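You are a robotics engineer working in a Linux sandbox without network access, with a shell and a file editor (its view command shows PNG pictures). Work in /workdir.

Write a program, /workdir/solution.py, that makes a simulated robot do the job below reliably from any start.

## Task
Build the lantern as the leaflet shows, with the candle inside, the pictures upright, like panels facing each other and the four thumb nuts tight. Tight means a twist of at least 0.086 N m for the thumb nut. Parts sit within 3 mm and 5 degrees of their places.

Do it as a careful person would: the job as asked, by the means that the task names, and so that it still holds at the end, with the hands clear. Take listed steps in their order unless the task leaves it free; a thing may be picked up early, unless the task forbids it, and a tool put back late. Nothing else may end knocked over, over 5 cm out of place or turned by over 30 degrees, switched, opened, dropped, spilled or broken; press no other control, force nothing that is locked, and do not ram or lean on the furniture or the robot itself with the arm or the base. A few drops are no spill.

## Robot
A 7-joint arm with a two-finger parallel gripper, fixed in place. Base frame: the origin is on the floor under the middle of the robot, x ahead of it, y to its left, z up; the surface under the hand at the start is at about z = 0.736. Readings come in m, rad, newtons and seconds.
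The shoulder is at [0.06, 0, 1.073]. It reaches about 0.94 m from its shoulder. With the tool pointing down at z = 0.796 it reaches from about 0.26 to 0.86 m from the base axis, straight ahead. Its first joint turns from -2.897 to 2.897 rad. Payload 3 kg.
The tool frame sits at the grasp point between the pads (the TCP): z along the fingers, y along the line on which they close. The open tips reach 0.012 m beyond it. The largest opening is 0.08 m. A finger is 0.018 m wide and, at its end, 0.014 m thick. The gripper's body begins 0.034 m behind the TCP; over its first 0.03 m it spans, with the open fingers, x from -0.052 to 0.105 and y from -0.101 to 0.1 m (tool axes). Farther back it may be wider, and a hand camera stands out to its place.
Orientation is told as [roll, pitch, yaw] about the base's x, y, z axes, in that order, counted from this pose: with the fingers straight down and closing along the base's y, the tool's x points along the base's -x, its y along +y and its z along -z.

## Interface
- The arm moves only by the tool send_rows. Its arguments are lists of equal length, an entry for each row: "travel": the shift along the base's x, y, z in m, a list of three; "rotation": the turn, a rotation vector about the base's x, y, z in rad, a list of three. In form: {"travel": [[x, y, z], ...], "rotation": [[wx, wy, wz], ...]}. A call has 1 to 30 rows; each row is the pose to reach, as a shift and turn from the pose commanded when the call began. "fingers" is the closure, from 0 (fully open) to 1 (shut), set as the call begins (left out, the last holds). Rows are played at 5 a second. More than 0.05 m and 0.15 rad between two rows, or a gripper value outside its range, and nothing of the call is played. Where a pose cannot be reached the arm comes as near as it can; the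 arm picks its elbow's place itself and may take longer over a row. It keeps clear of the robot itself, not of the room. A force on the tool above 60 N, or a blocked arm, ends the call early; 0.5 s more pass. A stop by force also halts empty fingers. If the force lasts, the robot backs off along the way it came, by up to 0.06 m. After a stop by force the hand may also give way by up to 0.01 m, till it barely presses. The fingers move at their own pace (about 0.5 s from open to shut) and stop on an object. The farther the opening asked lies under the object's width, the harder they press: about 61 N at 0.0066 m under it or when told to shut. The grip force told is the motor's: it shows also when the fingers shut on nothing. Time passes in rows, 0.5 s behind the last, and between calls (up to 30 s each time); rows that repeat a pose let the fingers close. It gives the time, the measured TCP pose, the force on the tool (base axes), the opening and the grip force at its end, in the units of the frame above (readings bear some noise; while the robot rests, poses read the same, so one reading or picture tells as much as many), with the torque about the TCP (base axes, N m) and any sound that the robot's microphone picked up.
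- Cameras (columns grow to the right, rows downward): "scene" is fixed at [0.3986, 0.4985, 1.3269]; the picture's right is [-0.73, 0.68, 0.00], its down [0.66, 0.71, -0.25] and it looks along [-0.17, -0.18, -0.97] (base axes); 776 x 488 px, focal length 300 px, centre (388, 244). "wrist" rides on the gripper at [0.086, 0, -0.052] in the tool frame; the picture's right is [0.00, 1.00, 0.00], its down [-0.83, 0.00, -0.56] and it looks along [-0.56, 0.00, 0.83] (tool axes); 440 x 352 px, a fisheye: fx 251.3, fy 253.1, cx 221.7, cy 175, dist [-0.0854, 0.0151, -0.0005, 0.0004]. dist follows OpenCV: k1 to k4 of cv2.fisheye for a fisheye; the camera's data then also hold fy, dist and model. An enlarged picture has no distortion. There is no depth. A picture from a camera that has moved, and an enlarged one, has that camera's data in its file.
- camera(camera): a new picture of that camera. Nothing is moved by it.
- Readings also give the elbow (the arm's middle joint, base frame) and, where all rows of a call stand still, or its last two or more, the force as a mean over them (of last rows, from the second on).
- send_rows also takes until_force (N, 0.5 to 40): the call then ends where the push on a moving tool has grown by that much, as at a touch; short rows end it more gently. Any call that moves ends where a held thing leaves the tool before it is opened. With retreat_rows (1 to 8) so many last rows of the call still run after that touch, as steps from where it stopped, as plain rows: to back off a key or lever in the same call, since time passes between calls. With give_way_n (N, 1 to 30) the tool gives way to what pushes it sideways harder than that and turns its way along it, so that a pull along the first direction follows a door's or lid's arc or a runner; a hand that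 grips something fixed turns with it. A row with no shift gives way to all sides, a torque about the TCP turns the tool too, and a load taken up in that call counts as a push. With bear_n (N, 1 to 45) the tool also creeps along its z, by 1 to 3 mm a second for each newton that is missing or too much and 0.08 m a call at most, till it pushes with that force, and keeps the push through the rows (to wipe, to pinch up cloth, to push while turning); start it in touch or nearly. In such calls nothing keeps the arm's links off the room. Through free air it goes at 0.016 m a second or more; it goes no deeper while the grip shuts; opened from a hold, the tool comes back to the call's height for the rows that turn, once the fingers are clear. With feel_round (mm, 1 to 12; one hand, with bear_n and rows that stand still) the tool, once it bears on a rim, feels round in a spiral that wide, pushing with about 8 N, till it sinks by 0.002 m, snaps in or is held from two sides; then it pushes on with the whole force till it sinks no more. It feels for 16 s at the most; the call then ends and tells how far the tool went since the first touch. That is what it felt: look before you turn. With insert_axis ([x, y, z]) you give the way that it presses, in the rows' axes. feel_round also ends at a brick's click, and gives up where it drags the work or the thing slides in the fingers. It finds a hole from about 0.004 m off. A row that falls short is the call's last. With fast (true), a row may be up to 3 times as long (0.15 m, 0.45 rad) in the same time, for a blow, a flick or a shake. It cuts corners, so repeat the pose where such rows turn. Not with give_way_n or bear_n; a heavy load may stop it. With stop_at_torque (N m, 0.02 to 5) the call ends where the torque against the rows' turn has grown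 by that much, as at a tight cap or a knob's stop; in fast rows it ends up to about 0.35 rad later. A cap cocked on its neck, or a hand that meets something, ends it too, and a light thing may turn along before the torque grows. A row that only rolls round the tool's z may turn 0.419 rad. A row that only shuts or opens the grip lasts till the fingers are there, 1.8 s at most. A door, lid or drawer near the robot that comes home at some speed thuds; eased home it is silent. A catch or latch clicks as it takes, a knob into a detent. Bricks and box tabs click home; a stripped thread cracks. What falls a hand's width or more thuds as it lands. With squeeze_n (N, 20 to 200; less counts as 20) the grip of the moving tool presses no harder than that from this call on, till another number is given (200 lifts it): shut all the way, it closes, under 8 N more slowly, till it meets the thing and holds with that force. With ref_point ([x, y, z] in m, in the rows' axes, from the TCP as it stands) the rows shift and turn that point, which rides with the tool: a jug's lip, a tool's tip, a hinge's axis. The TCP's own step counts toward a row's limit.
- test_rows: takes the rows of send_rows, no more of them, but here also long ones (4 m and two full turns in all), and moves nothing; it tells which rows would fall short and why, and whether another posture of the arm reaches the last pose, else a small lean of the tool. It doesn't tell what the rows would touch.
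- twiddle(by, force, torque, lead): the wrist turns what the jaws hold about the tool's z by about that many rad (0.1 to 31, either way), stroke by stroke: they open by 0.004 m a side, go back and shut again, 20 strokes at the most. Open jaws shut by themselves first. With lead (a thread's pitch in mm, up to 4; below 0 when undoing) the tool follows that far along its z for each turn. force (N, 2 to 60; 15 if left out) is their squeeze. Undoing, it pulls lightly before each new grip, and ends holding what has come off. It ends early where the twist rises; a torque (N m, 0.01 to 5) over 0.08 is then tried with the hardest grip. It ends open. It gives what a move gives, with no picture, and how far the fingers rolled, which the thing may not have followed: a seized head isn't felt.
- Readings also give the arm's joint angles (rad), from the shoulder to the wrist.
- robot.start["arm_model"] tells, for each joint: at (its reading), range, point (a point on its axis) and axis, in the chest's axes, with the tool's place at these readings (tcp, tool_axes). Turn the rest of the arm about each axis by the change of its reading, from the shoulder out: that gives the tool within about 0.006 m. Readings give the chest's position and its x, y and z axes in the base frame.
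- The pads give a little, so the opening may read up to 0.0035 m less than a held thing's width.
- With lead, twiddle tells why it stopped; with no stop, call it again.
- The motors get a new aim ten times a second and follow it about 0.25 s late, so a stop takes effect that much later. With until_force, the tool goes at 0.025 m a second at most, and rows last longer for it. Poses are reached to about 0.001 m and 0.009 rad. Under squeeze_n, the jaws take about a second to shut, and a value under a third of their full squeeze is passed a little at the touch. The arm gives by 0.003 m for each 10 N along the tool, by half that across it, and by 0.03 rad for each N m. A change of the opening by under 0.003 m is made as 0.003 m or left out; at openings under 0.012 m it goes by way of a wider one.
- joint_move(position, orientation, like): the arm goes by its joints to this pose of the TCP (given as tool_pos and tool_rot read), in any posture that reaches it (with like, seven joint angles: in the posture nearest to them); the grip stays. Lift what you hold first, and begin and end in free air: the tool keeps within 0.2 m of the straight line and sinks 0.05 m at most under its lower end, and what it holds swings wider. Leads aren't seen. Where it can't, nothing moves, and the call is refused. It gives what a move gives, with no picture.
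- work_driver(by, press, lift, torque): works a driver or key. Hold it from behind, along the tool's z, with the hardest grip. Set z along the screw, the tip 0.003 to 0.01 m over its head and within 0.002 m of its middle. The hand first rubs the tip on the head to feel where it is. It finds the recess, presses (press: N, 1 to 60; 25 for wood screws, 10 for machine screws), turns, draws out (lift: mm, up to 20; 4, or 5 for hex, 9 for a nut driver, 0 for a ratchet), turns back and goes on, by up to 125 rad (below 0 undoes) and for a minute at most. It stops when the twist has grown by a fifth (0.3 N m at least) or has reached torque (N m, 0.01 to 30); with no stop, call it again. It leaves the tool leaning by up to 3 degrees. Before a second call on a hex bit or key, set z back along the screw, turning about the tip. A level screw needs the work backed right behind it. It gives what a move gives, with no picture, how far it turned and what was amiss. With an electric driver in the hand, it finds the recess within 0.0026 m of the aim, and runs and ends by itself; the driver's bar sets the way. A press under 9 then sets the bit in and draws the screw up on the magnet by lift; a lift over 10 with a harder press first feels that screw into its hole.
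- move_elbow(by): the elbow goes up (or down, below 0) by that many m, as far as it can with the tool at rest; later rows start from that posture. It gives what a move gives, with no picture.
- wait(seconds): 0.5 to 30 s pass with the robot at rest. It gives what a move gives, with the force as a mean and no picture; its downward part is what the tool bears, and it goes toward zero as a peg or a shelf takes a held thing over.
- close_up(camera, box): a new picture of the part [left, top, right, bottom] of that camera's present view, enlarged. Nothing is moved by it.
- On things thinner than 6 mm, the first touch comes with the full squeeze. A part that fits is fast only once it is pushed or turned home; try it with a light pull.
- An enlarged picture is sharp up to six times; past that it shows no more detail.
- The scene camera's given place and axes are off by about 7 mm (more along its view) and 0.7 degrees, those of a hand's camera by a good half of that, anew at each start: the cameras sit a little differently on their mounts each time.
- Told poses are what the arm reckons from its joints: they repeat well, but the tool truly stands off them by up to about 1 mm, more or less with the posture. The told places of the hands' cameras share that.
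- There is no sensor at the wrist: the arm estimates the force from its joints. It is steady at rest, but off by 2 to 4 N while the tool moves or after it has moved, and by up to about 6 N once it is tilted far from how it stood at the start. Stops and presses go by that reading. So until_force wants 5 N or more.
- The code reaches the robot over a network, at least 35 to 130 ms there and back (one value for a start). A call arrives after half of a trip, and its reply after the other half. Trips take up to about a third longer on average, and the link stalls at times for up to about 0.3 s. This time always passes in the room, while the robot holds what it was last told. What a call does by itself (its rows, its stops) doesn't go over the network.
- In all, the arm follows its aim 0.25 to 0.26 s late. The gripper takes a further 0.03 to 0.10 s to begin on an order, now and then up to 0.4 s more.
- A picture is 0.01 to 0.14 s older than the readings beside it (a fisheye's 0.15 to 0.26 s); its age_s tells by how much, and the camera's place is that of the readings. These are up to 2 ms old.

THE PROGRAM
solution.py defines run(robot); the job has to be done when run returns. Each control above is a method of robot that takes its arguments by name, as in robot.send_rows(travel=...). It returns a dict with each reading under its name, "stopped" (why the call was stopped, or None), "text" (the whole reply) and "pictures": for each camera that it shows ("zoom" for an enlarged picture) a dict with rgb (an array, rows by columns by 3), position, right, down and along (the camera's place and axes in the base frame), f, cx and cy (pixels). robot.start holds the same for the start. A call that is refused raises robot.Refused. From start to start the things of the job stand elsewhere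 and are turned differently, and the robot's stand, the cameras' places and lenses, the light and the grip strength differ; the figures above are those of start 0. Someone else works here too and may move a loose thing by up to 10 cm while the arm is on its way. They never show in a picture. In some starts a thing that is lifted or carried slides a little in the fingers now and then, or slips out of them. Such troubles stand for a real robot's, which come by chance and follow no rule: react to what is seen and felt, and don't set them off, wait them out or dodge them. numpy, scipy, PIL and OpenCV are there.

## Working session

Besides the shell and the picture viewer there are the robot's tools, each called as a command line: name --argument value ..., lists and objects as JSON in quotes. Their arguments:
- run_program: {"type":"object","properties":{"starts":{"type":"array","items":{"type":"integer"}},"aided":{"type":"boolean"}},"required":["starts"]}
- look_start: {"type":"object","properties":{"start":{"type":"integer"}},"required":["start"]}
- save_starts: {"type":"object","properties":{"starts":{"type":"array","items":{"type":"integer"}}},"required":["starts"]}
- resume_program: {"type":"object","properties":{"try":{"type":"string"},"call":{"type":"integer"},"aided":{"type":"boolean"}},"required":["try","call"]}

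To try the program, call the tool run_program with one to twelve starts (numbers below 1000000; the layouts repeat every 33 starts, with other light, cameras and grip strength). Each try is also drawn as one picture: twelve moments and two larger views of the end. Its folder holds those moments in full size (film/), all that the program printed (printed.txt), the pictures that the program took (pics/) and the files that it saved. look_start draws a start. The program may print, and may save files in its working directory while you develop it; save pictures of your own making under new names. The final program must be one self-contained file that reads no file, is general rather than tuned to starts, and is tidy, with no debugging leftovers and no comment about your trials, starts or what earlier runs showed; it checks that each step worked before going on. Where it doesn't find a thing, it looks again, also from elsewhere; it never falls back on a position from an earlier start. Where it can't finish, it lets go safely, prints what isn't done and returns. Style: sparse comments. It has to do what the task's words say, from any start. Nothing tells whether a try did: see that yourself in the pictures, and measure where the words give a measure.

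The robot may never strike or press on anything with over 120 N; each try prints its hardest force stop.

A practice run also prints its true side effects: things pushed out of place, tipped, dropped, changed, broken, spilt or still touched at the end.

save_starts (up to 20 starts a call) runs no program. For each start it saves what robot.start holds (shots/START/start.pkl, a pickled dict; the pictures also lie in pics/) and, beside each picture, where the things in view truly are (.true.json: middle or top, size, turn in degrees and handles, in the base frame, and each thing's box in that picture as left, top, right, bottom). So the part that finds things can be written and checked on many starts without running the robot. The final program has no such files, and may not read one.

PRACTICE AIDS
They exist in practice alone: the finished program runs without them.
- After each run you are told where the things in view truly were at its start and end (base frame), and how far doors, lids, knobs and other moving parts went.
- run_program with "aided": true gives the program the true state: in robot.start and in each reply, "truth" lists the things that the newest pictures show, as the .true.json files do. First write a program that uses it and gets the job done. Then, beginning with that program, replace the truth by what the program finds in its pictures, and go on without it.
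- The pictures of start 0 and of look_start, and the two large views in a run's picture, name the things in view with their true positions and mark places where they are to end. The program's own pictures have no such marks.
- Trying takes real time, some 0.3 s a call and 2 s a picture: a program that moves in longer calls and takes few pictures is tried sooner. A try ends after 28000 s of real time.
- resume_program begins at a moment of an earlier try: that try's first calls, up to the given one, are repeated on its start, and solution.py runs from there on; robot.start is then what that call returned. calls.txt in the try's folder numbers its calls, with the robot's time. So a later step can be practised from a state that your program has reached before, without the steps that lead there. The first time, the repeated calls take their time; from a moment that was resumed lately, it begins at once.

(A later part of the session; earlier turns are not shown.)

```bash
cd /workdir && cat src/45_scene.py
```

```text
# ---------------------------------------------------------------- what stands where

SURE, LIKELY, STILL_THERE, FAINT = 0.55, 0.46, 0.38, 0.31
EYE_HEIGHT = 0.43


class Thing:
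    def __init__(self, name, shape, pose, host=None):
        self.name, self.shape, self.pose, self.host = name, shape, pose, host

    @property
    def standing(self):
        return self.pose.tilt < 0.3

    @property
    def middle(self):
        return self.pose.out(self.shape.middle)

    @property
    def corners(self):
        return self.pose.out(self.shape.corners)


def on_its_side(shape):
    return Pose([0, shape.middle[2], shape.corners[:, 1].max()], turn([QUARTER, 0, 0]))


RESTS = {RACK: [(Pose(), 2 * np.pi)], BASE: [(Pose(), QUARTER)], ROOF: [(Pose(), QUARTER)], LANTERN: [(Pose(), QUARTER)],
         CANDLE: [(Pose(), 0.01), (on_its_side(CANDLE), 2 * np.pi)], NUT: [(on_its_side(NUT), 2 * np.pi), (Pose(), 0.01)],
         POST: [(on_its_side(POST), np.pi), (Pose(), QUARTER)], PANEL: [(on_its_side(PANEL), np.pi)]}


def sliding(shape, pose, distance, dz=0.0):
    """The freedoms of a thing that rests on a level surface."""
    standing = pose.tilt < 0.3
    hinges = pose.R.T[:{POST: 2, PANEL: 1}.get(shape, 0) * standing]
    spin = min(0.3, distance / norm((pose.out(shape.corners) - pose.out(shape.middle))[:, :2]).max())
    return np.vstack([freedoms(distance, distance, dz, rz=0 if standing and shape in (NUT, CANDLE) else spin), turning(hinges, 0.03)])


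def red_spots(view, z, grey, ratio):
    """Areas and places of the patches in a picture where red outweighs the other colours by that ratio."""
    red, green, blue = np.moveaxis((view.smooth + 3) / grey, -1, 0)
    mask = np.uint8((red > ratio * np.maximum(green, blue)) & (red > 0.35))
    mask = cv2.morphologyEx(mask, cv2.MORPH_CLOSE, np.ones((15, 15)))
    _, _, stats, middles = cv2.connectedComponentsWithStats(mask)
    spots = view.on_level(middles[1:], z)
    areas = stats[1:, cv2.CC_STAT_AREA] * (view.eye.into(spots)[:, 2] / view.f) ** 2
    return [(area, spot) for area, spot in zip(areas, spots) if area > 0.0005 and norm(spot - SHOULDER) < 1]


def colour_at(points, views, others=()):
    colours = [view.colours(points[in_sight(view, points, others)]) for view in views]
    return np.median(np.vstack(colours + [np.ones(3)]), 0)


def finger_colour(view):
    """The fingers are grey, so they show the colour cast."""
    points = grid([0.0105], view.opening / 2 + np.array([0.018, 0.021]), [-0.02, -0.016, -0.012])
    return np.median(view.in_hand().colours(np.vstack([points, points * [1, -1, 1]])), 0) + 1


def camera_over(place, yaw, pitch):
    tool = tool_pose([0, 0, 0], yaw, heading(yaw + QUARTER) * pitch)
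    tool = tool.shifted(place - tool.out(MOUNT.p))
    outward, distance = heading(bearing(tool.p - SHOULDER)), norm((tool.p - SHOULDER)[:2])
    return within_reach(tool.shifted(outward * (0.02 + max(0, 0.38 - distance)))).shifted(-0.02 * outward)


def camera_facing(point, place, pitch):
    middle = middle_yaw(place)
    return camera_over(place, middle + np.clip(wrap(bearing(point - place) - middle), -2.5, 2.5), pitch)


class Scene:
    VIEWPOINTS = [(-0.21, -0.16, 0.1), (-0.19, 0.13, 0.1), (0.05, 0.2, 0.1), (0.22, 0.11, 0.1), (0.19, -0.16, 0.1), (0, -0.06, 0.3)]
    TILES = [(45, 25, 235, 215), (208, 25, 398, 215), (125, 140, 319, 325)]

    def __init__(self, arm):
        self.arm, self.z, self.things, self.site = arm, 0.736, [], None
        rack, views = self.find_rack()
        self.middle, self.facing = rack.out([0.11, -0.1, 0]), rack.yaw
        self.chart = Chart(self.middle, 0.48)
        self.views = views = views + self.survey(self.middle)
        arm.open_to(0.016)
        arm.glide(arm.aim)
        arm.correction, points = calibrate(views, arm.look(arm.tool.out([0.009, 0, 0.002]), 0.028))
        for view in views:
            view.eye = view.told @ arm.correction
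        for _ in range(2):
            guesses = hunt(FULL_RACK, Pose(), 2 * np.pi, views, self.chart, self.z, 3)
            rack = best_of(fit(FULL_RACK, g, views, sliding(RACK, g, 0.006, 0.012), step=0.002, tries=2) for g in guesses)[0]
            self.z = rack.p[2]
        self.rack = self.add("rack", RACK, rack)
        self.posts = [self.add("post", POST, rack @ place, self.rack) for place in RACK_POSTS]
        self.panels = [self.add("panel", PANEL, rack @ place, self.rack) for place in RACK_PANELS]
        for part in self.posts + self.panels:
            part.pose = self.match(part, part.pose, 0.003)[0]
        face = grid([-0.03, 0.03], [0], [0.09, 0.1, 0.11])
        self.panels.sort(key=lambda p: np.divide(*colour_at(p.pose.out(face), views, self.shapes(p))[1::-1]))
        self.base, self.roof, self.candle = self.add("base", BASE), self.add("roof", ROOF), self.add("candle", CANDLE)
        self.nuts = [self.add("nut", NUT) for _ in RODS]
        for group in [self.base], [self.roof], [self.candle], self.nuts:
            self.find(group, self.middle)
            self.z = self.base.pose.p[2]
        self.inland, clutter = table_and_clutter(self.chart, views, self.z + 0.006, self.shapes())
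        self.fixed = leaflet_heights(self.chart, points, rack)
        self.fixed[large_parts(clutter & (self.fixed == 0), 0.0015)] = CLUTTER_HEIGHT

    def add(self, name, shape, pose=None, host=None):
        self.things.append(Thing(name, shape, pose, host))
        return self.things[-1]

    def move(self, thing, pose):
        for other in self.things:
            if other.host is thing:
                other.pose = pose @ thing.pose.inv() @ other.pose
        thing.pose = pose

    def close_lantern(self):
        """With its roof on, the lantern counts as one thing."""
        self.things = [thing for thing in self.things if thing.host is not self.base]
        self.base.name, self.base.shape = "lantern", LANTERN

    def beside_base(self):
        return [t for t in self.things if t is not self.rack and np.abs(self.base.pose.into(t.middle)[:2]).max() > 0.07]

    def shapes(self, *without):
        return [(thing.shape, thing.pose) for thing in self.things if thing.pose and thing not in without]

    def room(self, *without):
        carried = [thing for thing in self.things if thing.host and thing.host in without]
        return Room(self.chart, self.z, self.fixed, self.shapes(*without, *carried))

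    def later_room(self, thing):
        """The room as it will be when this thing's turn comes."""
        site = self.site or self.base.pose
        shapes = self.shapes(thing, self.base) + [(BASE, site)]
        if thing.shape is NUT:
            shapes = [(other.shape, other.pose) for other in self.nuts + [self.rack] if other is not thing]
            shapes += [(LANTERN, site)] + [(NUT, site @ Pose(rod + UP * ROOF_TOP)) for rod in RODS]
        return Room(self.chart, self.z, self.fixed, shapes)

    def free_spots(self, thing):
        """Open places on the table, each with a cost."""
        steps, radius = np.arange(-0.3, 0.31, 0.01), norm(thing.shape.corners[:, :2]).max() + 0.02
        places = grid(self.middle[0] + steps, self.middle[1] + steps, [self.z])
        gap = self.chart.read(np.minimum(self.room(thing).gaps, self.later_room(thing).gaps), places)
        inland = self.chart.read(self.inland, places)
        cost = 0.02 / np.clip(gap, 0.01, 0.07) + 0.04 / np.clip(inland, 0.01, 0.12) + norm(places - thing.middle)
        cost += 8 * np.maximum(0, norm((places - SHOULDER)[:, :2]) - 0.74)
        cost += 4 * np.maximum(0, 0.2 - norm(places - (self.site or self.base.pose).p))
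        cost[np.minimum(gap, inland) < radius] = 99
        spots, least = [], cost.min()
        while len(spots) < 70 and cost.min() < 99:
            spots.append((places[cost.argmin()], cost.min() - least))
            cost[norm(places - spots[-1][0]) < 0.021] = 99
        return spots

    def stands(self, thing):
        """Places where a thing can be stood; a lying nut needs the height of the fitted roof for that."""
        if thing.shape is NUT and not thing.standing:
            return [(place, 0) for place in self.base.pose.out(circle(0.053, ROOF_TOP, 4)) if self.base.shape is LANTERN]
        corners = self.roof.pose.out(SQUARE * 0.044 + UP * ROOF_PLATE)
        return self.free_spots(thing) + [(place, 0.5) for place in corners if thing.shape is CANDLE]

    def find_rack(self):
        """Looks along the table for the red panels, then checks that they stand in the rack."""
        arm, overviews = self.arm, []
        ahead = bearing(arm.tool.p - SHOULDER)
        arm.glide(arm.aim.at_height(self.z + 0.35))
        for sweep, ratio in ([0, 0.7, -0.7], 2.2), ([-1.4, -0.35, 0.35, 1.4], 2), ([], 1.6):
            for yaw in np.clip(ahead + np.array(sweep), -1.9, 1.9):
                place = SHOULDER + 0.44 * heading(yaw) + 0.02 * UP
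                halfway = arm.aim.turned(UP * (yaw - bearing(arm.aim.p - SHOULDER)) / 2, SHOULDER)
                arm.glide(halfway, tool_pose(place, yaw, -0.2 * heading(yaw + QUARTER)))
                overviews.append(arm.shoot([70, 40, 374, 250]))
            self.grey = np.median([finger_colour(view) for view in overviews], 0)
            spots = [spot for view in overviews for spot in red_spots(view, self.z + 0.08, self.grey, ratio)]
            for _, spot in sorted(spots, key=lambda s: -s[0])[:4]:
                views = []
                for yaw in bearing(spot - SHOULDER) + np.array([-0.7, 0.7]):
                    arm.glide(camera_over(spot + 0.36 * UP - 0.17 * heading(yaw), yaw, 0.3))
                    views.append(arm.look(spot, 0.22))
                fits = [fit(FULL_RACK, guess, [view], freedoms(0.008, 0.008, 0.015, rz=0.05), step=0.003, tries=2)
                        for view in views for guess in hunt(FULL_RACK, Pose(), 2 * np.pi, [view], Chart(spot, 0.28), self.z, 12)]
                pose, share = best_of(fits)
                if share > 0.55:
                    return pose, views
        raise Trouble("the rack was not found")

    def survey(self, middle):
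        views, around = [], upright(middle, self.facing).at_height(self.z)
        self.arm.glide(self.arm.aim.at_height(self.z + 0.36))
        for x, y, pitch in self.VIEWPOINTS:
            self.arm.glide(camera_facing(middle, around.out([x, y, EYE_HEIGHT]), pitch))
            views += [self.arm.shoot(tile) for tile in self.TILES]
            self.arm.raise_elbow()
        return views

    def match(self, thing, guess, distance, tries=2, views=None):
        """Fits a thing, with all that it carries, to these views or else to the last survey."""
        others = [(t.shape, guess @ thing.pose.inv() @ t.pose if t.host is thing else t.pose)
                  for t in self.things if t.pose and t is not thing]
        free = sliding(thing.shape, guess, distance, 0.003 * (thing.shape is BASE or bool(views)))
        return fit(thing.shape, guess, views or self.views, free, others, thing.shape.middle, step=0.0018, tries=tries)

    def match_any_turn(self, thing, guess, views=None):
        if thing.shape is NUT and guess.tilt > 0.3:
            turned = [guess.turned(UP * yaw, guess.out(UP * NUT_RADIUS)) for yaw in np.arange(10) * np.pi / 5]
            return best_of(self.match(thing, pose, 0.005, 1, views) for pose in turned)
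        if thing.shape in (BASE, LANTERN, RACK) and thing.pose:
            guess = guess.turned(UP * np.rint(wrap(thing.pose.yaw - guess.yaw) / QUARTER) * QUARTER)
        return self.match(thing, guess, 0.005, 2, views)

    def inspect(self, thing, guess):
        """Fits a doubtful find to enlarged pictures from three sides."""
        middle, views = guess.out(thing.shape.middle), []
        for place in middle * [1, 1, 0] + circle(0.12, self.z + EYE_HEIGHT, 3):
            self.arm.glide(camera_facing(middle, place, 0.3))
            views.append(self.arm.look(guess.out(thing.shape.corners), 0.02))
        return self.match_any_turn(thing, guess, views)

    def looks_like_nut(self, thing, guess):
        spot = guess.out(UP * (NUT_RADIUS if guess.tilt > 0.3 else 0.019))
        red, green, blue = colour_at(spot + circle(0.004, 0, 8), self.views, [(self.base.shape, self.base.pose)]) / self.grey
        return green > 1.55 * blue and 0.45 < green / red < 1.05 and self.match(thing, guess, 0.004, 1)[1] > FAINT

    def sightings(self, thing, resting, period, z):
        """Fitted poses of things like this one in the last survey."""
        shape, found = thing.shape, []
        for guess in hunt(shape, resting, period, self.views, self.chart, z, 300 if shape is NUT else 6):
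            middle = guess.out(shape.middle)
            known = self.taken(middle, thing) or any(s > 0.5 and norm(p.out(shape.middle) - middle) < 0.014 for p, s in found)
            borne = z == self.z or self.taken([*middle[:2], z - 0.004], thing)
            if borne and not known and (shape is not NUT or self.looks_like_nut(thing, guess)):
                found.append(self.match_any_turn(thing, guess))
        return found

    def taken(self, point, thing):
        others = [t for t in self.things if t.pose and t is not thing and t.host is not thing]
        return any(t.shape.holds(t.pose.into(point), 0.001) for t in others)

    def candidates(self, things):
        """Poses that these like things may have, the likeliest first."""
        levels = [0, BOARD, PLATE, BOARD + SLOT] if things[0].shape in (NUT, CANDLE, POST) else [0]
        if self.base.shape is LANTERN:
            levels = [ROOF_TOP if level == PLATE else level for level in levels]
        found = [self.match(thing, thing.pose, 0.006) for thing in things if thing.pose]
        for level, (resting, period) in itertools.product(levels, RESTS[things[0].shape]):
            found += self.sightings(things[0], resting, period, self.z + level)
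            if sum(share > SURE for _, share in found) >= len(things):
                break
        return sorted(found, key=lambda f: -f[1])

    def find(self, things, near):
        """Locates like things, with new surveys from other places if need be."""
        missing, middle = list(things), things[0].shape.middle
        for place in [None, near + 0.05 * heading(self.facing), *(self.middle + circle(0.14, 0, 3))]:
            if place is not None:
                self.views = self.survey(place)
            for pose, share in self.candidates(missing)[:len(missing) + 3]:
                if missing and FAINT < share < SURE and not self.taken(pose.out(middle), missing[0]):
                    pose, share = self.inspect(missing[0], pose)
                if missing and share > LIKELY and not self.taken(pose.out(middle), missing[0]):
                    missing[0].host = None
                    self.move(missing.pop(0), pose)
            if not missing:
                return
        raise Trouble(f"a {missing[0].name} was not found")

    def look_again(self):
        near = self.arm.tool.p
        self.views = self.survey(self.middle)
        for thing in self.things:
            if thing.host is not self.base:
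                pose, share = self.match(thing, thing.pose, 0.006)
                if share > LIKELY:
                    self.move(thing, pose)
                else:
                    self.find([thing], near)
```

```bash
cd /workdir && cat src/50_hand.py src/55_site.py
```

```text
# ---------------------------------------------------------------- picking and placing

TURNS = np.arange(24) * np.pi / 12
SLANTS = np.arange(-4, 5) * 0.19
GRIP_HEIGHT = {POST: POST_LENGTH - 0.008, PANEL: PANEL_HEIGHT - 0.009, ROOF: 0.036, CANDLE: 0.039, NUT: 0.0145,
               BASE: 0.148, LANTERN: POST_TOP + 0.036}
SIDE_GRIP = {POST: POST_LENGTH - 0.02, CANDLE: 0.03, NUT: 0.013}
WIDTH = {POST: 0.02, PANEL: 0.003, ROOF: 0.023, CANDLE: 0.038, NUT: 0.017, BASE: 0.006, LANTERN: 0.023}
SLACK, AWKWARD = 0.014, 1.4
TCP = np.zeros((1, 3))


def span(shape, grip):
    """How far the jaws must be apart to go round a thing."""
    return 2 * np.abs(grip.into(shape.corners)[:, 1]).max() if shape is NUT else WIDTH[shape]


def grip_at(point, yaw, tilt):
    return tool_pose(point, yaw, heading(yaw + QUARTER) * tilt)


def top_grips(shape, most_tilt):
    """Tool poses in the frame of a standing thing, each with a cost."""
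    yaws = {POST: TURNS[::6], PANEL: TURNS[::12], ROOF: TURNS[::6], LANTERN: TURNS[::6]}.get(shape, TURNS)
    tilts = np.arange(-most_tilt, most_tilt + 0.01, 0.1)
    return [(grip_at(UP * GRIP_HEIGHT[shape], yaw, tilt), 2 * abs(tilt)) for yaw in yaws for tilt in tilts]


def side_grips(shape, slants, skews=(0,)):
    """Grips of a lying thing; with a positive slant and no skew the hand comes from over its top end."""
    grips, lying = [], on_its_side(shape)
    for side, slant, skew in grid([1, -1], slants, skews):
        along = SIDE_GRIP[shape] + 0.007 * np.sin(slant) * (skew == 0)
        tool = grip_at(lying.out(UP * along), bearing(side * lying.axis) + skew, side * slant)
        lowest = 0.012 * np.cos(slant) + 0.009 * abs(np.sin(slant)) + 0.002
        grips.append((lying.inv() @ tool.at_height(max(tool.p[2], lowest)), 0.3 * (skew != 0) + 0.5 * abs(np.sin(2 * skew))))
    return grips


def any_grips(thing):
    if thing.standing:
        return top_grips(thing.shape, 0.6)
    return side_grips(thing.shape, SLANTS, TURNS[:12] if thing.shape is NUT else [0])


def rod_grips():
    return [(tool_pose(rod + UP * GRIP_HEIGHT[BASE], bearing(rod) + side, heading(bearing(rod) + QUARTER) * lean), abs(lean - 0.05))
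            for rod in RODS for side in (QUARTER, -QUARTER) for lean in (0.05, 0.1, 0.15)]


def strain(room, tool, opening, rise=0.04, daring=0.0):
    """How awkward a tool pose is; infinite if the arm cannot take it and go up from there."""
    cost = effort(tool)
    if cost == np.inf:
        return cost
    clearance = room.clearance(tool, opening)
    brushing = room.brushing(tool, opening) if daring and clearance == 0 else 1
    if clearance < MARGINS[0] and brushing > daring:
        return np.inf
    tightness = 0.004 / clearance if clearance else 5 + 30 * brushing
    return tightness + max(cost, effort(tool.raised(rise))) + 0.3 * (np.pi - tool.tilt) ** 2


def least_strain(room, shape, pose, grips):
    return min(cost + strain(room, pose @ grip, span(shape, grip) + SLACK) for grip, cost in grips)


def hemmed_in(room, thing):
    covered = room.chart.read(room.layers[2], thing.corners).max() > thing.pose.p[2] + 0.02
    return covered or least_strain(room, thing.shape, thing.pose, any_grips(thing)) > AWKWARD


class Hand:
    def __init__(self, arm, scene):
        self.arm, self.scene = arm, scene
        self.held, self.grip, self.origin = None, None, None
        self.doubts, self.dice = 0, np.random.default_rng(0)

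    def travel(self, goal):
        """Goes up, across and down to the goal, no higher than it must."""
        arm, start = self.arm, self.arm.aim
        if norm((goal.p - start.p)[:2]) < 0.006 and norm(turn_of(goal.R @ start.R.T)) < 0.05:
            return arm.glide(goal)
        room, routes = self.scene.room(self.held), []
        load = self.grip.out(np.vstack([self.held.shape.points, self.held.shape.corners])) if self.held else TCP
        straight, aside = between(start, goal, 0.01), unit(np.cross(UP, goal.p - start.p))
        for offset in (0, 0.04, -0.04, 0.08, -0.08) if self.held is self.scene.base else (0,):
            via = straight[len(straight) // 2].shifted(offset * aside)
            path = between(start, via, 0.02) + between(via, goal, 0.02)
            z = max(start.p[2], goal.p[2], room.z + 0.05)
            while z < room.z + 0.36 and any(room.clearance(pose.at_height(z), arm.opening, load) < 0.014 for pose in path):
                z += 0.01
            routes.append((z + 0.1 * abs(offset), [pose.at_height(z) for pose in ([start, via, goal] if offset else [start, goal])]))
        arm.glide(*min(routes, key=lambda route: route[0])[1], goal)
        arm.raise_elbow()

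    def plan(self, thing, grips, goals, rise=0.04, then=()):
        """The best grip of a thing and the best of its goals, where one of the later grips should work."""
        room, opening = self.scene.room(thing), WIDTH[thing.shape] + SLACK
        if thing is self.held:
            picks = [(0, self.grip.inv())]
        else:
            daring = 0.1 * max(0, self.doubts - 1)
            picks = [(strain(room, thing.pose @ grip, span(thing.shape, grip) + SLACK, daring=daring)
                      + cost + self.doubts * self.dice.random() / 4, grip) for grip, cost in grips]
        later = self.scene.later_room(thing) if then else None
        outlook = cache(lambda goal: min(5, least_strain(later, thing.shape, goal, then)) if then else 0)
        goals, least, best = sorted(goals, key=lambda g: g[1]), np.inf, None
        for pick, grip in sorted(picks, key=lambda p: p[0])[:24]:
            for goal, cost in goals:
                if pick + cost + 0.15 >= least:
                    break
                total = pick + cost + strain(room, goal @ grip, opening - 0.004, rise)
                if total < least and total + outlook(goal) < least:
                    least, best = total + outlook(goal), (grip, goal)
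        return best

    def take(self, thing, grip):
        arm, shape = self.arm, thing.shape
        arm.open_to(span(shape, grip) + SLACK)
        over, views = (thing.pose @ grip).raised(0.04), []
        sideways = min((over.raised(0.01).turned(UP * yaw) for yaw in (1.2, -1.2)), key=effort)
        for tool in [sideways] * (shape is PANEL) + [over]:
            self.travel(tool)
            views.append(arm.look(thing.corners))
        pose, share = fit(shape, thing.pose, views, sliding(shape, thing.pose, 0.006), self.scene.shapes(thing), shape.middle)
        if share < STILL_THERE:
            raise Trouble(f"the {thing.name} is not where it was")
        self.scene.move(thing, pose)
        arm.align((pose @ grip).raised(0.032))
        if arm.lower((pose @ grip).p[2]) > 0.002:
            raise Trouble(f"the hand met something at the {thing.name}")
        arm.shut(40 if shape is CANDLE else 200)
        if not WIDTH[shape] - 0.002 < arm.opening < span(shape, grip) + 0.004:
            raise Trouble(f"the fingers missed the {thing.name}")
        self.held, self.origin, thing.host, tool = thing, pose, None, arm.locate()
        if not thing.standing and arm.opening < WIDTH[shape] + 0.002:
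            pose = pose.turned(UP * wrap(bearing(tool.R[:, 1]) + QUARTER - bearing(pose.axis), np.pi), tool.p)
        self.grip = tool.inv() @ pose

    def sense_grip(self):
        """Measures how the held thing sits, allowing for a slide in the fingers."""
        arm, shape = self.arm, self.held.shape
        views, pivot = [arm.look((arm.tool @ self.grip).out(shape.corners), 0.012).in_hand()], self.grip.into(TCP[0])
        rocking = np.array([0.015, 0.004 if shape is PANEL else 0.03, 0.03]) * (shape not in (NUT, CANDLE))
        play = 0.0007 if shape is PANEL else 0.002
        grip, share = fit(shape, self.grip, views, freedoms(play, 0.001, play, *rocking), pivot=pivot, step=0.0008)
        wide = freedoms(0.008 * (shape is not PANEL), 0.001, 0.012, 0.15 * (shape is BASE), 0.25)
        if shape is NUT:
            wide = np.vstack([freedoms(0.004, 0.002, 0.005), turning(grip.R.T[:2], 0.5)])
        slid = fit(shape, grip, views, wide, pivot=pivot, tries=8)[0]
        slid, slid_share = fit(shape, slid, views, freedoms(play / 2, 0.001, play / 2, *rocking), pivot=pivot, step=0.0008)
        if max(share, slid_share) < STILL_THERE:
            raise Trouble(f"the {self.held.name} slipped")
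        self.grip = slid if slid_share > share + 0.06 else grip
        self.scene.move(self.held, arm.tool @ self.grip)

    def lift(self, height):
        self.arm.glide(self.arm.aim.raised(height), step=0.015)

    def let_go(self):
        self.arm.open_to(self.arm.opening + SLACK - 0.004)
        self.held = None

    def slide_in(self, goal, gates):
        """Lowers the held part to its goal, past each height where it can catch, and tells how far it stays short."""
        arm, tool = self.arm, goal @ self.grip.inv()
        arm.align(tool.raised(gates[0] + 0.005), self.grip.p, 0.0005)
        for height, limit in [(gate - 0.0022, 0.001) for gate in gates] + [(-0.0005, 0.0028)]:
            radii = [0.0035, 0.0025, 0.0015]
            while arm.lower(tool.p[2] + height) > limit:
                if not radii:
                    return arm.tool.p[2] - tool.p[2]
                arm.wiggle(radii.pop())
        return 0

    def set_down(self, goal):
        arm, thing = self.arm, self.held
        self.travel((goal @ self.grip.inv()).raised(0.02))
        if arm.tool.out(MOUNT.p)[2] > goal.p[2] + 0.02:
            with contextlib.suppress(Trouble):
                self.sense_grip()
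        tool = goal @ self.grip.inv()
        arm.glide(tool.raised(0.01))
        arm.lower(tool.p[2] - 0.001, 15)
        self.let_go()
        self.scene.move(thing, goal)
        self.lift(0.04)

    def put_away(self):
        """Frees the hand: a panel goes back into the rack, anything else onto the table."""
        thing = self.held
        if thing.shape is PANEL:
            slot = upright(self.origin.out(UP * SLOT / 2), self.origin.yaw).raised(-SLOT / 2)
            self.travel((slot @ self.grip.inv()).raised(SLOT + 0.02))
            if self.slide_in(slot, [SLOT]) > SLOT / 2:
                raise Trouble("the panel does not go into the rack")
            self.let_go()
            thing.pose, thing.host = self.origin, self.scene.rack
            self.lift(0.04)
        else:
            self.set_down(thing.shape in SIDE_GRIP and self.plan_move([thing])[2] or self.origin)

    def plan_standing(self, thing):
        shape = thing.shape
        spots = self.scene.stands(thing)
        grips = any_grips(thing) if thing.standing else side_grips(shape, SLANTS[4:])
        then = top_grips(shape, 0.1)[::4] if shape is CANDLE else top_grips(shape, 0)
        return self.plan(thing, grips, [(upright(place, yaw), cost) for place, cost in spots for yaw in TURNS], then=then)

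    def plan_lying(self, thing):
        if thing.standing and thing is not self.held:
            return None
        lying = on_its_side(thing.shape)
        goals = [(upright(place, yaw) @ lying, cost) for place, cost in self.scene.free_spots(thing) for yaw in TURNS[::2]]
        return self.plan(thing, any_grips(thing), goals, then=side_grips(thing.shape, SLANTS[6:8]))

    def plan_move(self, things):
        for planner, thing in itertools.product([self.plan_standing, self.plan_lying], things):
            plan = planner(thing)
            if plan:
                return thing, *plan
        return None, None, None

    def move_one(self, things):
        """Stands one of these things in the open or else lays it there, and tells which."""
        thing, grip, goal = self.plan_move(things)
        if thing:
            self.take(thing, grip)
            self.lift(0.03)
            self.sense_grip()
            if norm(turn_of(self.grip.R @ grip.R)) > 0.08:
                goal = self.plan_move([thing])[2] or goal
            self.set_down(goal)
        return thing

    def take_one(self, things, goals, rise):
        """Takes one of some like things in a grip that suits one of the goals, and tells which goal."""
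        grips = top_grips(things[0].shape, 0 if things[0].shape is NUT else 0.4)
        for _ in range(5):
            for thing in things:
                plan = thing.standing and self.plan(thing, grips, [(goal, 0) for goal in goals], rise)
                if plan:
                    self.take(thing, plan[0])
                    return plan[1]
            if things[0].shape not in SIDE_GRIP or not self.move_one(things):
                break
        raise Trouble(f"there is no way to take a {things[0].name}")


# ---------------------------------------------------------------- where to build

EASY_REACH = 0.38, 0.75
RIM = BASE.points[BASE.points[:, 2] == 0][::2]


def ways_to(scene, thing):
    """Maps with a bit for each good grip of a thing, set where the base's plate and its rods leave that grip free."""
    chart, room = scene.chart, scene.room(*[other for other in scene.things if other is not scene.rack])
    grips = any_grips(thing) if thing.shape in (NUT, CANDLE) or not thing.standing else top_grips(thing.shape, 0.2)
    options = [(thing.pose @ grip, span(thing.shape, grip) + SLACK, cost) for grip, cost in grips]
    costs = np.array([cost + strain(room, tool, opening) for tool, opening, cost in options])
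    good = np.flatnonzero(costs <= min(max(AWKWARD, costs.min() + 0.5), 9))
    free = np.ones((max(1, len(good)), 2, chart.size, chart.size), bool)
    for layers, i in zip(free, good):
        points = robot_points(*options[i][:2])
        for layer, height in zip(layers, (PLATE, ROD_TOP)):
            layer[tuple(chart.cells(points[points[:, 2] < scene.z + height + 0.007]).T[::-1])] = False
            layer &= morph(layer, cv2.MORPH_ERODE, 0.012)
    return np.packbits(free, 0).swapaxes(0, 1)


def choose_site(scene, may_park):
    """The best pose for the base, with its rods in easy reach and no part cut off, or None if it is there.

    Parking it out of easy reach for a while can free a part that lies behind it."""
    base, chart, steps = scene.base, scene.chart, np.arange(-32, 33) * 0.01
    moves = grid(steps, steps, np.arange(-8, 9) * 0.1)

    def placed(points):
        turned = (points[:, 0] + 1j * points[:, 1]) * np.exp(1j * (base.pose.yaw + moves[:, 2:]))
        return base.pose.p[:2] + moves[:, None, :2] + np.dstack([turned.real, turned.imag])

    bother = {thing: np.clip(least_strain(scene.room(thing), thing.shape, thing.pose, any_grips(thing)) - AWKWARD, 0, 8)
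              for thing in scene.beside_base() if thing.shape in (NUT, CANDLE)}
    gaps = scene.room(base, *[thing for thing in bother if bother[thing] < 0.3 and base.shape is BASE]).gaps
    gap, inland = chart.read(np.array([gaps, scene.inland]), placed(RIM)).min(2)
    shift, reach = norm(moves[:, :2]) + 0.1 * np.abs(moves[:, 2]), norm(placed(RODS) - SHOULDER[:2])
    stretch = (np.abs(reach - np.clip(reach, *EASY_REACH)).max(1) / 0.027) ** 6
    if may_park and max(bother.values()) > 4:
        stretch = np.where((shift > 0) & (reach.min(1) < 0.79), np.minimum(stretch, 4), stretch)
    cost = stretch + shift + (shift > 0) * (0.6 + 0.015 / np.clip(gap, 1e-4, 0.05) + 0.008 / np.clip(inland + 0.005, 1e-4, 0.06))
    best = np.argsort(cost)[:10000]
    moves, cost = moves[best], cost[best]
    rim, rods = placed(RIM), placed(RODS)
    for thing in scene.beside_base():
        low, high = ways_to(scene, thing)
        by_base = by_lantern = np.bitwise_and.reduce(chart.read(high, rim), 2).any(0)
        if base.shape is BASE:
            by_base = np.bitwise_and.reduce(np.dstack([chart.read(low, rim), chart.read(high, rods)]), 2).any(0)
        cost += ~by_lantern * 0.25 + ~by_base * bother[thing] if thing in bother else ~by_lantern * 8
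    x, y, spin = moves[cost.argmin()]
    return upright(base.pose.p + [x, y, 0], base.pose.yaw + spin) if x or y or spin else None
```

```bash
cd /workdir && cat src/60_build.py; cat dev/e7.py; cat dev/build.sh
```

```text
# ---------------------------------------------------------------- the assembly

PITCH, THREAD, HALF_ROLL = 0.001, 0.0055, 2.2
GATES = {CANDLE: [PLATE - SEAT], POST: [ROD_TOP - SEAT, STUD_FOOT - SEAT, PLATE - SEAT], PANEL: [POST_TOP - PLATE],
         ROOF: [ROD_TOP - POST_TOP, STUD_FOOT - POST_TOP], NUT: [ROD_TOP - ROOF_TOP - THREAD]}


class Builder:
    def __init__(self, arm, scene):
        self.arm, self.scene, self.hand = arm, scene, Hand(arm, scene)

    def measure_base(self, spots=(), spin=0.0):
        """Measures the base anew and tells how far it has turned."""
        arm, scene, base = self.arm, self.scene, self.scene.base
        views = [arm.look(base.corners)] + [arm.look(base.pose.out(spot), 0.025) for spot in spots]
        rocking, yaw = 0.002 * (base.shape is BASE), base.pose.yaw
        for reach in (1, 3):
            free = freedoms(0.005 * reach, 0.005 * reach, 0.002, rocking, rocking, max(spin, 0.05 * reach))
            pose, share = fit(base.shape, base.pose, views, free, scene.shapes(base), base.pose.into(arm.tool.p))
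            if share > SURE:
                break
        if share < LIKELY:
            raise Trouble("the base is not where it was")
        scene.move(base, pose)
        return abs(wrap(pose.yaw - yaw))

    def measure_stud(self, top):
        pose, share = fit(STUD, Pose(top), [self.arm.look(top, 0.015)], freedoms(0.0015, 0.0015), self.scene.shapes(self.scene.base))
        return pose.p if share > LIKELY else top

    def measure_grooves(self, place):
        """The pose of a panel whose edges lie in the grooves of the two posts next to that place."""
        mouths = []
        for end in place.out(PANEL_HALF * [[1, 0, 0], [-1, 0, 0]]):
            post = min(self.scene.posts, key=lambda p: norm(p.pose.p - end))
            view = self.arm.look(post.pose.out(UP * POST_LENGTH), 0.024)
            pose, share = fit(POST, post.pose, [view], freedoms(0.002, 0.002, rz=0.08), self.scene.shapes(post), step=0.0008)
            if share < LIKELY:
                raise Trouble("a post is not in its place")
            post.pose = pose
            mouths.append(min(pose.out(circle(0.0085, POST_LENGTH, 4)), key=lambda mouth: norm(mouth - place.p)))
        return upright(np.mean(mouths, 0), bearing(mouths[0] - mouths[1])).at_height(place.p[2])

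    def target(self, slot):
        """Where the held part must go, from new pictures of the part and its place."""
        arm, hand, base = self.arm, self.hand, self.scene.base
        shape = hand.held.shape
        entry = GATES[shape][0]
        hover, spots = (base.pose @ slot @ hand.grip.inv()).raised(entry + 0.014), [slot.p + UP * entry]
        if shape is ROOF:
            hover = hover.shifted(-0.04 * hover.R[:, 0])
            spots = sorted(RODS + UP * ROD_TOP, key=lambda rod: norm(base.pose.out(rod) - hover.out(MOUNT.p)))[:2]
        hand.travel(hover)
        hand.sense_grip()
        self.measure_base(spots)
        if shape is PANEL:
            return self.measure_grooves(base.pose @ slot)
        mouth = base.pose.out(slot.p + UP * entry)
        return upright(self.measure_stud(mouth) if shape is NUT else mouth, (base.pose @ slot).yaw).raised(-entry)

    def insert(self, things, slots):
        """Brings one of these things into one of these equivalent poses on the base and holds it there."""
        arm, hand, base, gates = self.arm, self.hand, self.scene.base, GATES[things[0].shape]
        loose = [thing for thing in things if thing.host is not base]
        if not loose:
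            raise Trouble(f"no {things[0].name} is left")
        slot = base.pose.inv() @ hand.take_one(loose, [base.pose @ slot for slot in slots], gates[0] + 0.016)
        if hand.held.shape is NUT:
            tool = base.pose @ slot @ hand.grip.inv()
            slot = slot.turned(UP * (middle_yaw(tool.p) + HALF_ROLL - yaw_and_lean(tool)[0]))
        for _ in range(3):
            goal = self.target(slot)
            if strain(self.scene.room(hand.held), goal @ hand.grip.inv(), arm.opening, gates[0]) == np.inf:
                break
            short = hand.slide_in(goal, gates)
            if not short:
                hand.held.pose = base.pose @ slot
                return hand.held
            hand.lift(gates[0] + 0.014 - short)
        hand.put_away()
        raise Trouble(f"a {things[0].name} does not go in")

    def occupant(self, things, slot, tolerance):
        place = (self.scene.base.pose @ slot).out(things[0].shape.middle)
        return next((t for t in things if t.standing and norm(t.middle - place) < tolerance), None)

    def install(self, things, slots):
        thing, base = self.occupant(things, slots[0], 0.002), self.scene.base
        if thing:
            thing.host = base
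            return
        thing = self.insert(things, slots)
        self.hand.let_go()
        self.hand.lift(0.04)
        thing.host, view, free = base, self.arm.look(thing.corners), freedoms(0.0015, 0.0015, rz=0.02)
        for _ in range(2):
            pose, share = fit(thing.shape, thing.pose, [view], free, self.scene.shapes(thing))
            if share > LIKELY and norm(pose.p - thing.pose.p) < 0.0025:
                return
            with contextlib.suppress(Trouble):
                self.measure_base()
        thing.host = None
        raise Trouble(f"the {thing.name} does not sit right")

    def centre_on(self, nut):
        """Puts the open jaws round a nut on its stud, and tells its height over the roof."""
        arm, base = self.arm, self.scene.base
        if arm.opening < WIDTH[NUT] or norm((arm.tool.p - nut.pose.out(UP * GRIP_HEIGHT[NUT])) * [1, 1, 0.4]) > 0.006:
            arm.open_to(WIDTH[NUT] + SLACK)
            self.hand.travel(tool_pose(nut.pose.out(UP * 0.05), middle_yaw(nut.pose.p)))
        pose, share = fit(NUT, nut.pose.raised(-0.002), [arm.look(nut.corners, 0.012)], freedoms(0.004, 0.004, 0.005))
        if share < STILL_THERE:
            nut.host = None
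            raise Trouble("a nut is not on its stud")
        self.scene.move(base, base.pose.shifted((pose.p - nut.pose.p) * [1, 1, 0]))
        arm.align(tool_pose(pose.out(UP * GRIP_HEIGHT[NUT]), yaw_and_lean(arm.aim)[0]), tolerance=0.0006)
        return base.pose.into(pose.p)[2] - ROOF_TOP

    def run_down(self, nut):
        arm = self.arm
        for force in (20, 20, 20, 25, 25, 30, 30):
            turns = self.centre_on(nut) / PITCH
            if not arm.twiddle(np.clip(2 * np.pi * turns + 5, 5, 24), force, 0.08, PITCH):
                continue
            if self.centre_on(nut) < 0.002:
                return
            arm.twiddle(-7, 30, 0.3, PITCH)
        raise Trouble("a nut does not run down")

    def tighten(self):
        """Asks for less, but still for more than enough, where the pads slip or the lantern turns along."""
        torque = 0.17
        for _ in range(10):
            reached = self.arm.twiddle(0.2, 60, torque, PITCH)
            torque = 0.11 if self.measure_base(spin=0.25) > 0.05 else max(0.11, torque - 0.01)
            if reached:
                return self.hand.lift(0.04)
        raise Trouble("a nut does not come tight")

    def start_thread(self, slots):
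        """Sets a nut on its stud and rolls it into the thread before the jaws first open."""
        arm, nut = self.arm, self.insert(self.scene.nuts, slots)
        for drop in (PITCH, 0):
            arm.play([arm.aim.turned(-UP * angle, nut.pose.p).raised(-drop) for angle in np.linspace(0, HALF_ROLL, 18)])
        self.hand.let_go()
        return nut

    def screw_on(self, rod):
        slots = [upright(rod + UP * (ROOF_TOP + THREAD), yaw) for yaw in TURNS]
        nut = self.occupant(self.scene.nuts, slots[0], 0.008) or self.start_thread(slots)
        nut.host = self.scene.base
        self.run_down(nut)
        self.tighten()

    def retighten(self, nut):
        self.centre_on(nut)
        self.tighten()

    def make_room(self, things):
        """Moves small things away that would be hard to take when their turn comes."""
        scene, hand, waiting = self.scene, self.hand, list(things)
        while waiting:
            waiting = [t for t in waiting if not t.host and hemmed_in(scene.later_room(t), t)]
            moved = hand.move_one(waiting)
            waiting = [t for t in waiting if moved and t is not moved]

    def base_grips(self):
        """The base can be lifted by a rod while no post is on, and by the roof's knob once nuts hold it."""
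        fitted = [thing.shape for thing in self.scene.things if thing.host is self.scene.base]
        if self.scene.base.shape is LANTERN:
            return top_grips(LANTERN, 0.1) if len(fitted) > 1 else []
        return [] if POST in fitted else rod_grips()

    def bring_base(self):
        scene, hand, base, grips = self.scene, self.hand, self.scene.base, self.base_grips()
        for may_park in (True, False):
            scene.site = site = choose_site(scene, may_park) if grips else None
            if not site:
                return
            self.make_room([scene.candle] + scene.nuts)
            plan = hand.plan(base, grips, [(site, 0)])
            if not plan or np.any(scene.room(base).heights * scene.chart.patch(site.out(BASE.corners))):
                raise Trouble("the base cannot be brought within reach")
            hand.take(base, plan[0])
            hand.lift(0.025)
            hand.sense_grip()
            hand.set_down(site)
            scene.site = None
            self.measure_base()

    def steps(self):
        scene = self.scene
        yield "base", self.bring_base, ()
        yield "candle", self.install, ([scene.candle], [upright(UP * SEAT, yaw) for yaw in TURNS])
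        yield "nuts", self.make_room, (scene.nuts,)
        rods = sorted(RODS, key=lambda rod: -norm(scene.base.pose.out(rod) - SHOULDER))
        for rod in rods:
            yield "posts", self.install, (scene.posts, [upright(rod + UP * SEAT, yaw) for yaw in TURNS[::6]])
        for pair, sides in (scene.panels[:2], TURNS[[0, 12]]), (scene.panels[2:], TURNS[[6, 18]]):
            for side in sides:
                yield "panels", self.install, (pair, [upright(0.052 * heading(side) + UP * PLATE, side + q) for q in (QUARTER, -QUARTER)])
        yield "roof", self.install, ([scene.roof], [upright(UP * POST_TOP, yaw) for yaw in TURNS[::6]])
        yield "roof", scene.close_lantern, ()
        for rod in rods:
            yield "nuts", self.screw_on, (rod,)
        for nut in scene.nuts:
            yield "nuts", self.retighten, (nut,)

    def free_hand(self):
        arm, hand = self.arm, self.hand
        arm.aim = arm.locate()
        if hand.held and arm.opening < WIDTH[hand.held.shape] / 2:
            self.scene.move(hand.held, hand.origin)
            hand.held = None
        if not hand.held and arm.reply["finger_force"] > 3:
            arm.open_to(arm.opening + 0.01)
        arm.move(arm.aim.raised(0.02), rest=4)
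        if hand.held:
            hand.put_away()

    def recover(self):
        self.free_hand()
        self.scene.look_again()
        self.bring_base()

    def give_up(self):
        """Lets go of anything held where it is borne, and lifts the hand clear."""
        arm = self.arm
        with contextlib.suppress(*arm.failures):
            self.free_hand()
        if self.hand.held:
            arm.lower(self.scene.z)
            self.hand.let_go()
        arm.move(arm.aim.at_height(self.scene.z + 0.3))

    def build(self):
        steps = self.steps()
        for name, action, arguments in steps:
            for attempt in range(6):
                self.hand.doubts = attempt
                try:
                    if attempt:
                        self.recover()
                    action(*arguments)
                    break
                except self.arm.failures as trouble:
                    reason = trouble
            else:
                print(f"Not done: {', '.join(dict.fromkeys([name] + [step[0] for step in steps]))} ({reason}).")
                return self.give_up()
        self.hand.lift(0.12)
        print("The lantern is built and its four nuts are tight.")


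def run(robot):
    arm = Arm(robot)
    try:
        Builder(arm, Scene(arm)).build()
    except arm.failures as trouble:
        print(f"The lantern is not built: {trouble}.")
def main(robot):
    import os
    S=int(os.getcwd().split('start')[-1]); rng=np.random.default_rng(S+int(os.getcwd().split('/')[-1][:3]))
    arm=Arm(robot); b=Builder(arm,Scene(arm)); sc=b.scene; h=b.hand
    todo={CANDLE:0 if S%3==0 else -1,POST:rng.integers(4) if S%3 else -1,NUT:rng.integers(2,4)}; travel=h.travel; play=arm.play
    def drop_play(poses,**k):
        arm.play=play; n=max(3,int(len(poses)*rng.uniform(.25,.7))); play(poses[:n]); log('INJECT',h.held.name,n,len(poses),mm(arm.tool.p))
        arm.open_to(arm.opening+.008); arm.move(arm.aim,rest=3); arm.move(arm.aim.raised(.02),rest=3); arm.shut(200); return True
    def tr(goal):
        t=h.held
        if t and todo.get(t.shape,-1)==sum(o.shape is t.shape and o.host is sc.base for o in sc.things): todo[t.shape]=-1; arm.play=drop_play
        travel(goal)
    h.travel=tr; so=b.screw_on; forced=[S%2==0]
    def screw(rod):
        global choose_site
        if forced[0] and sum(bool(n.host) for n in sc.nuts)==2:
            forced[0]=False; gaps=np.minimum(sc.room(sc.base).gaps,sc.inland); cs=choose_site
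            opts=[upright(sc.base.pose.p+.05*heading(a),sc.base.pose.yaw+.3) for a in TURNS]; opts=[p for p in opts if norm((p.out(RODS)-SHOULDER)[:,:2]).max()<.76]
            q=[None,max(opts,key=lambda p:sc.chart.read(gaps,p.out(RIM)).min())]; choose_site=lambda *a:q.pop(); log('FORCED MOVE')
            try: b.bring_base()
            finally: choose_site=cs
        so(rod)
    b.screw_on=screw
    b.build()
#!/bin/sh
cd /workdir
if [ -z "$1" ]; then cat src/*.py > solution.py; else cat src/*.py dev/hooks.py dev/$1.py > solution.py; fi
python3 -m py_compile solution.py
```

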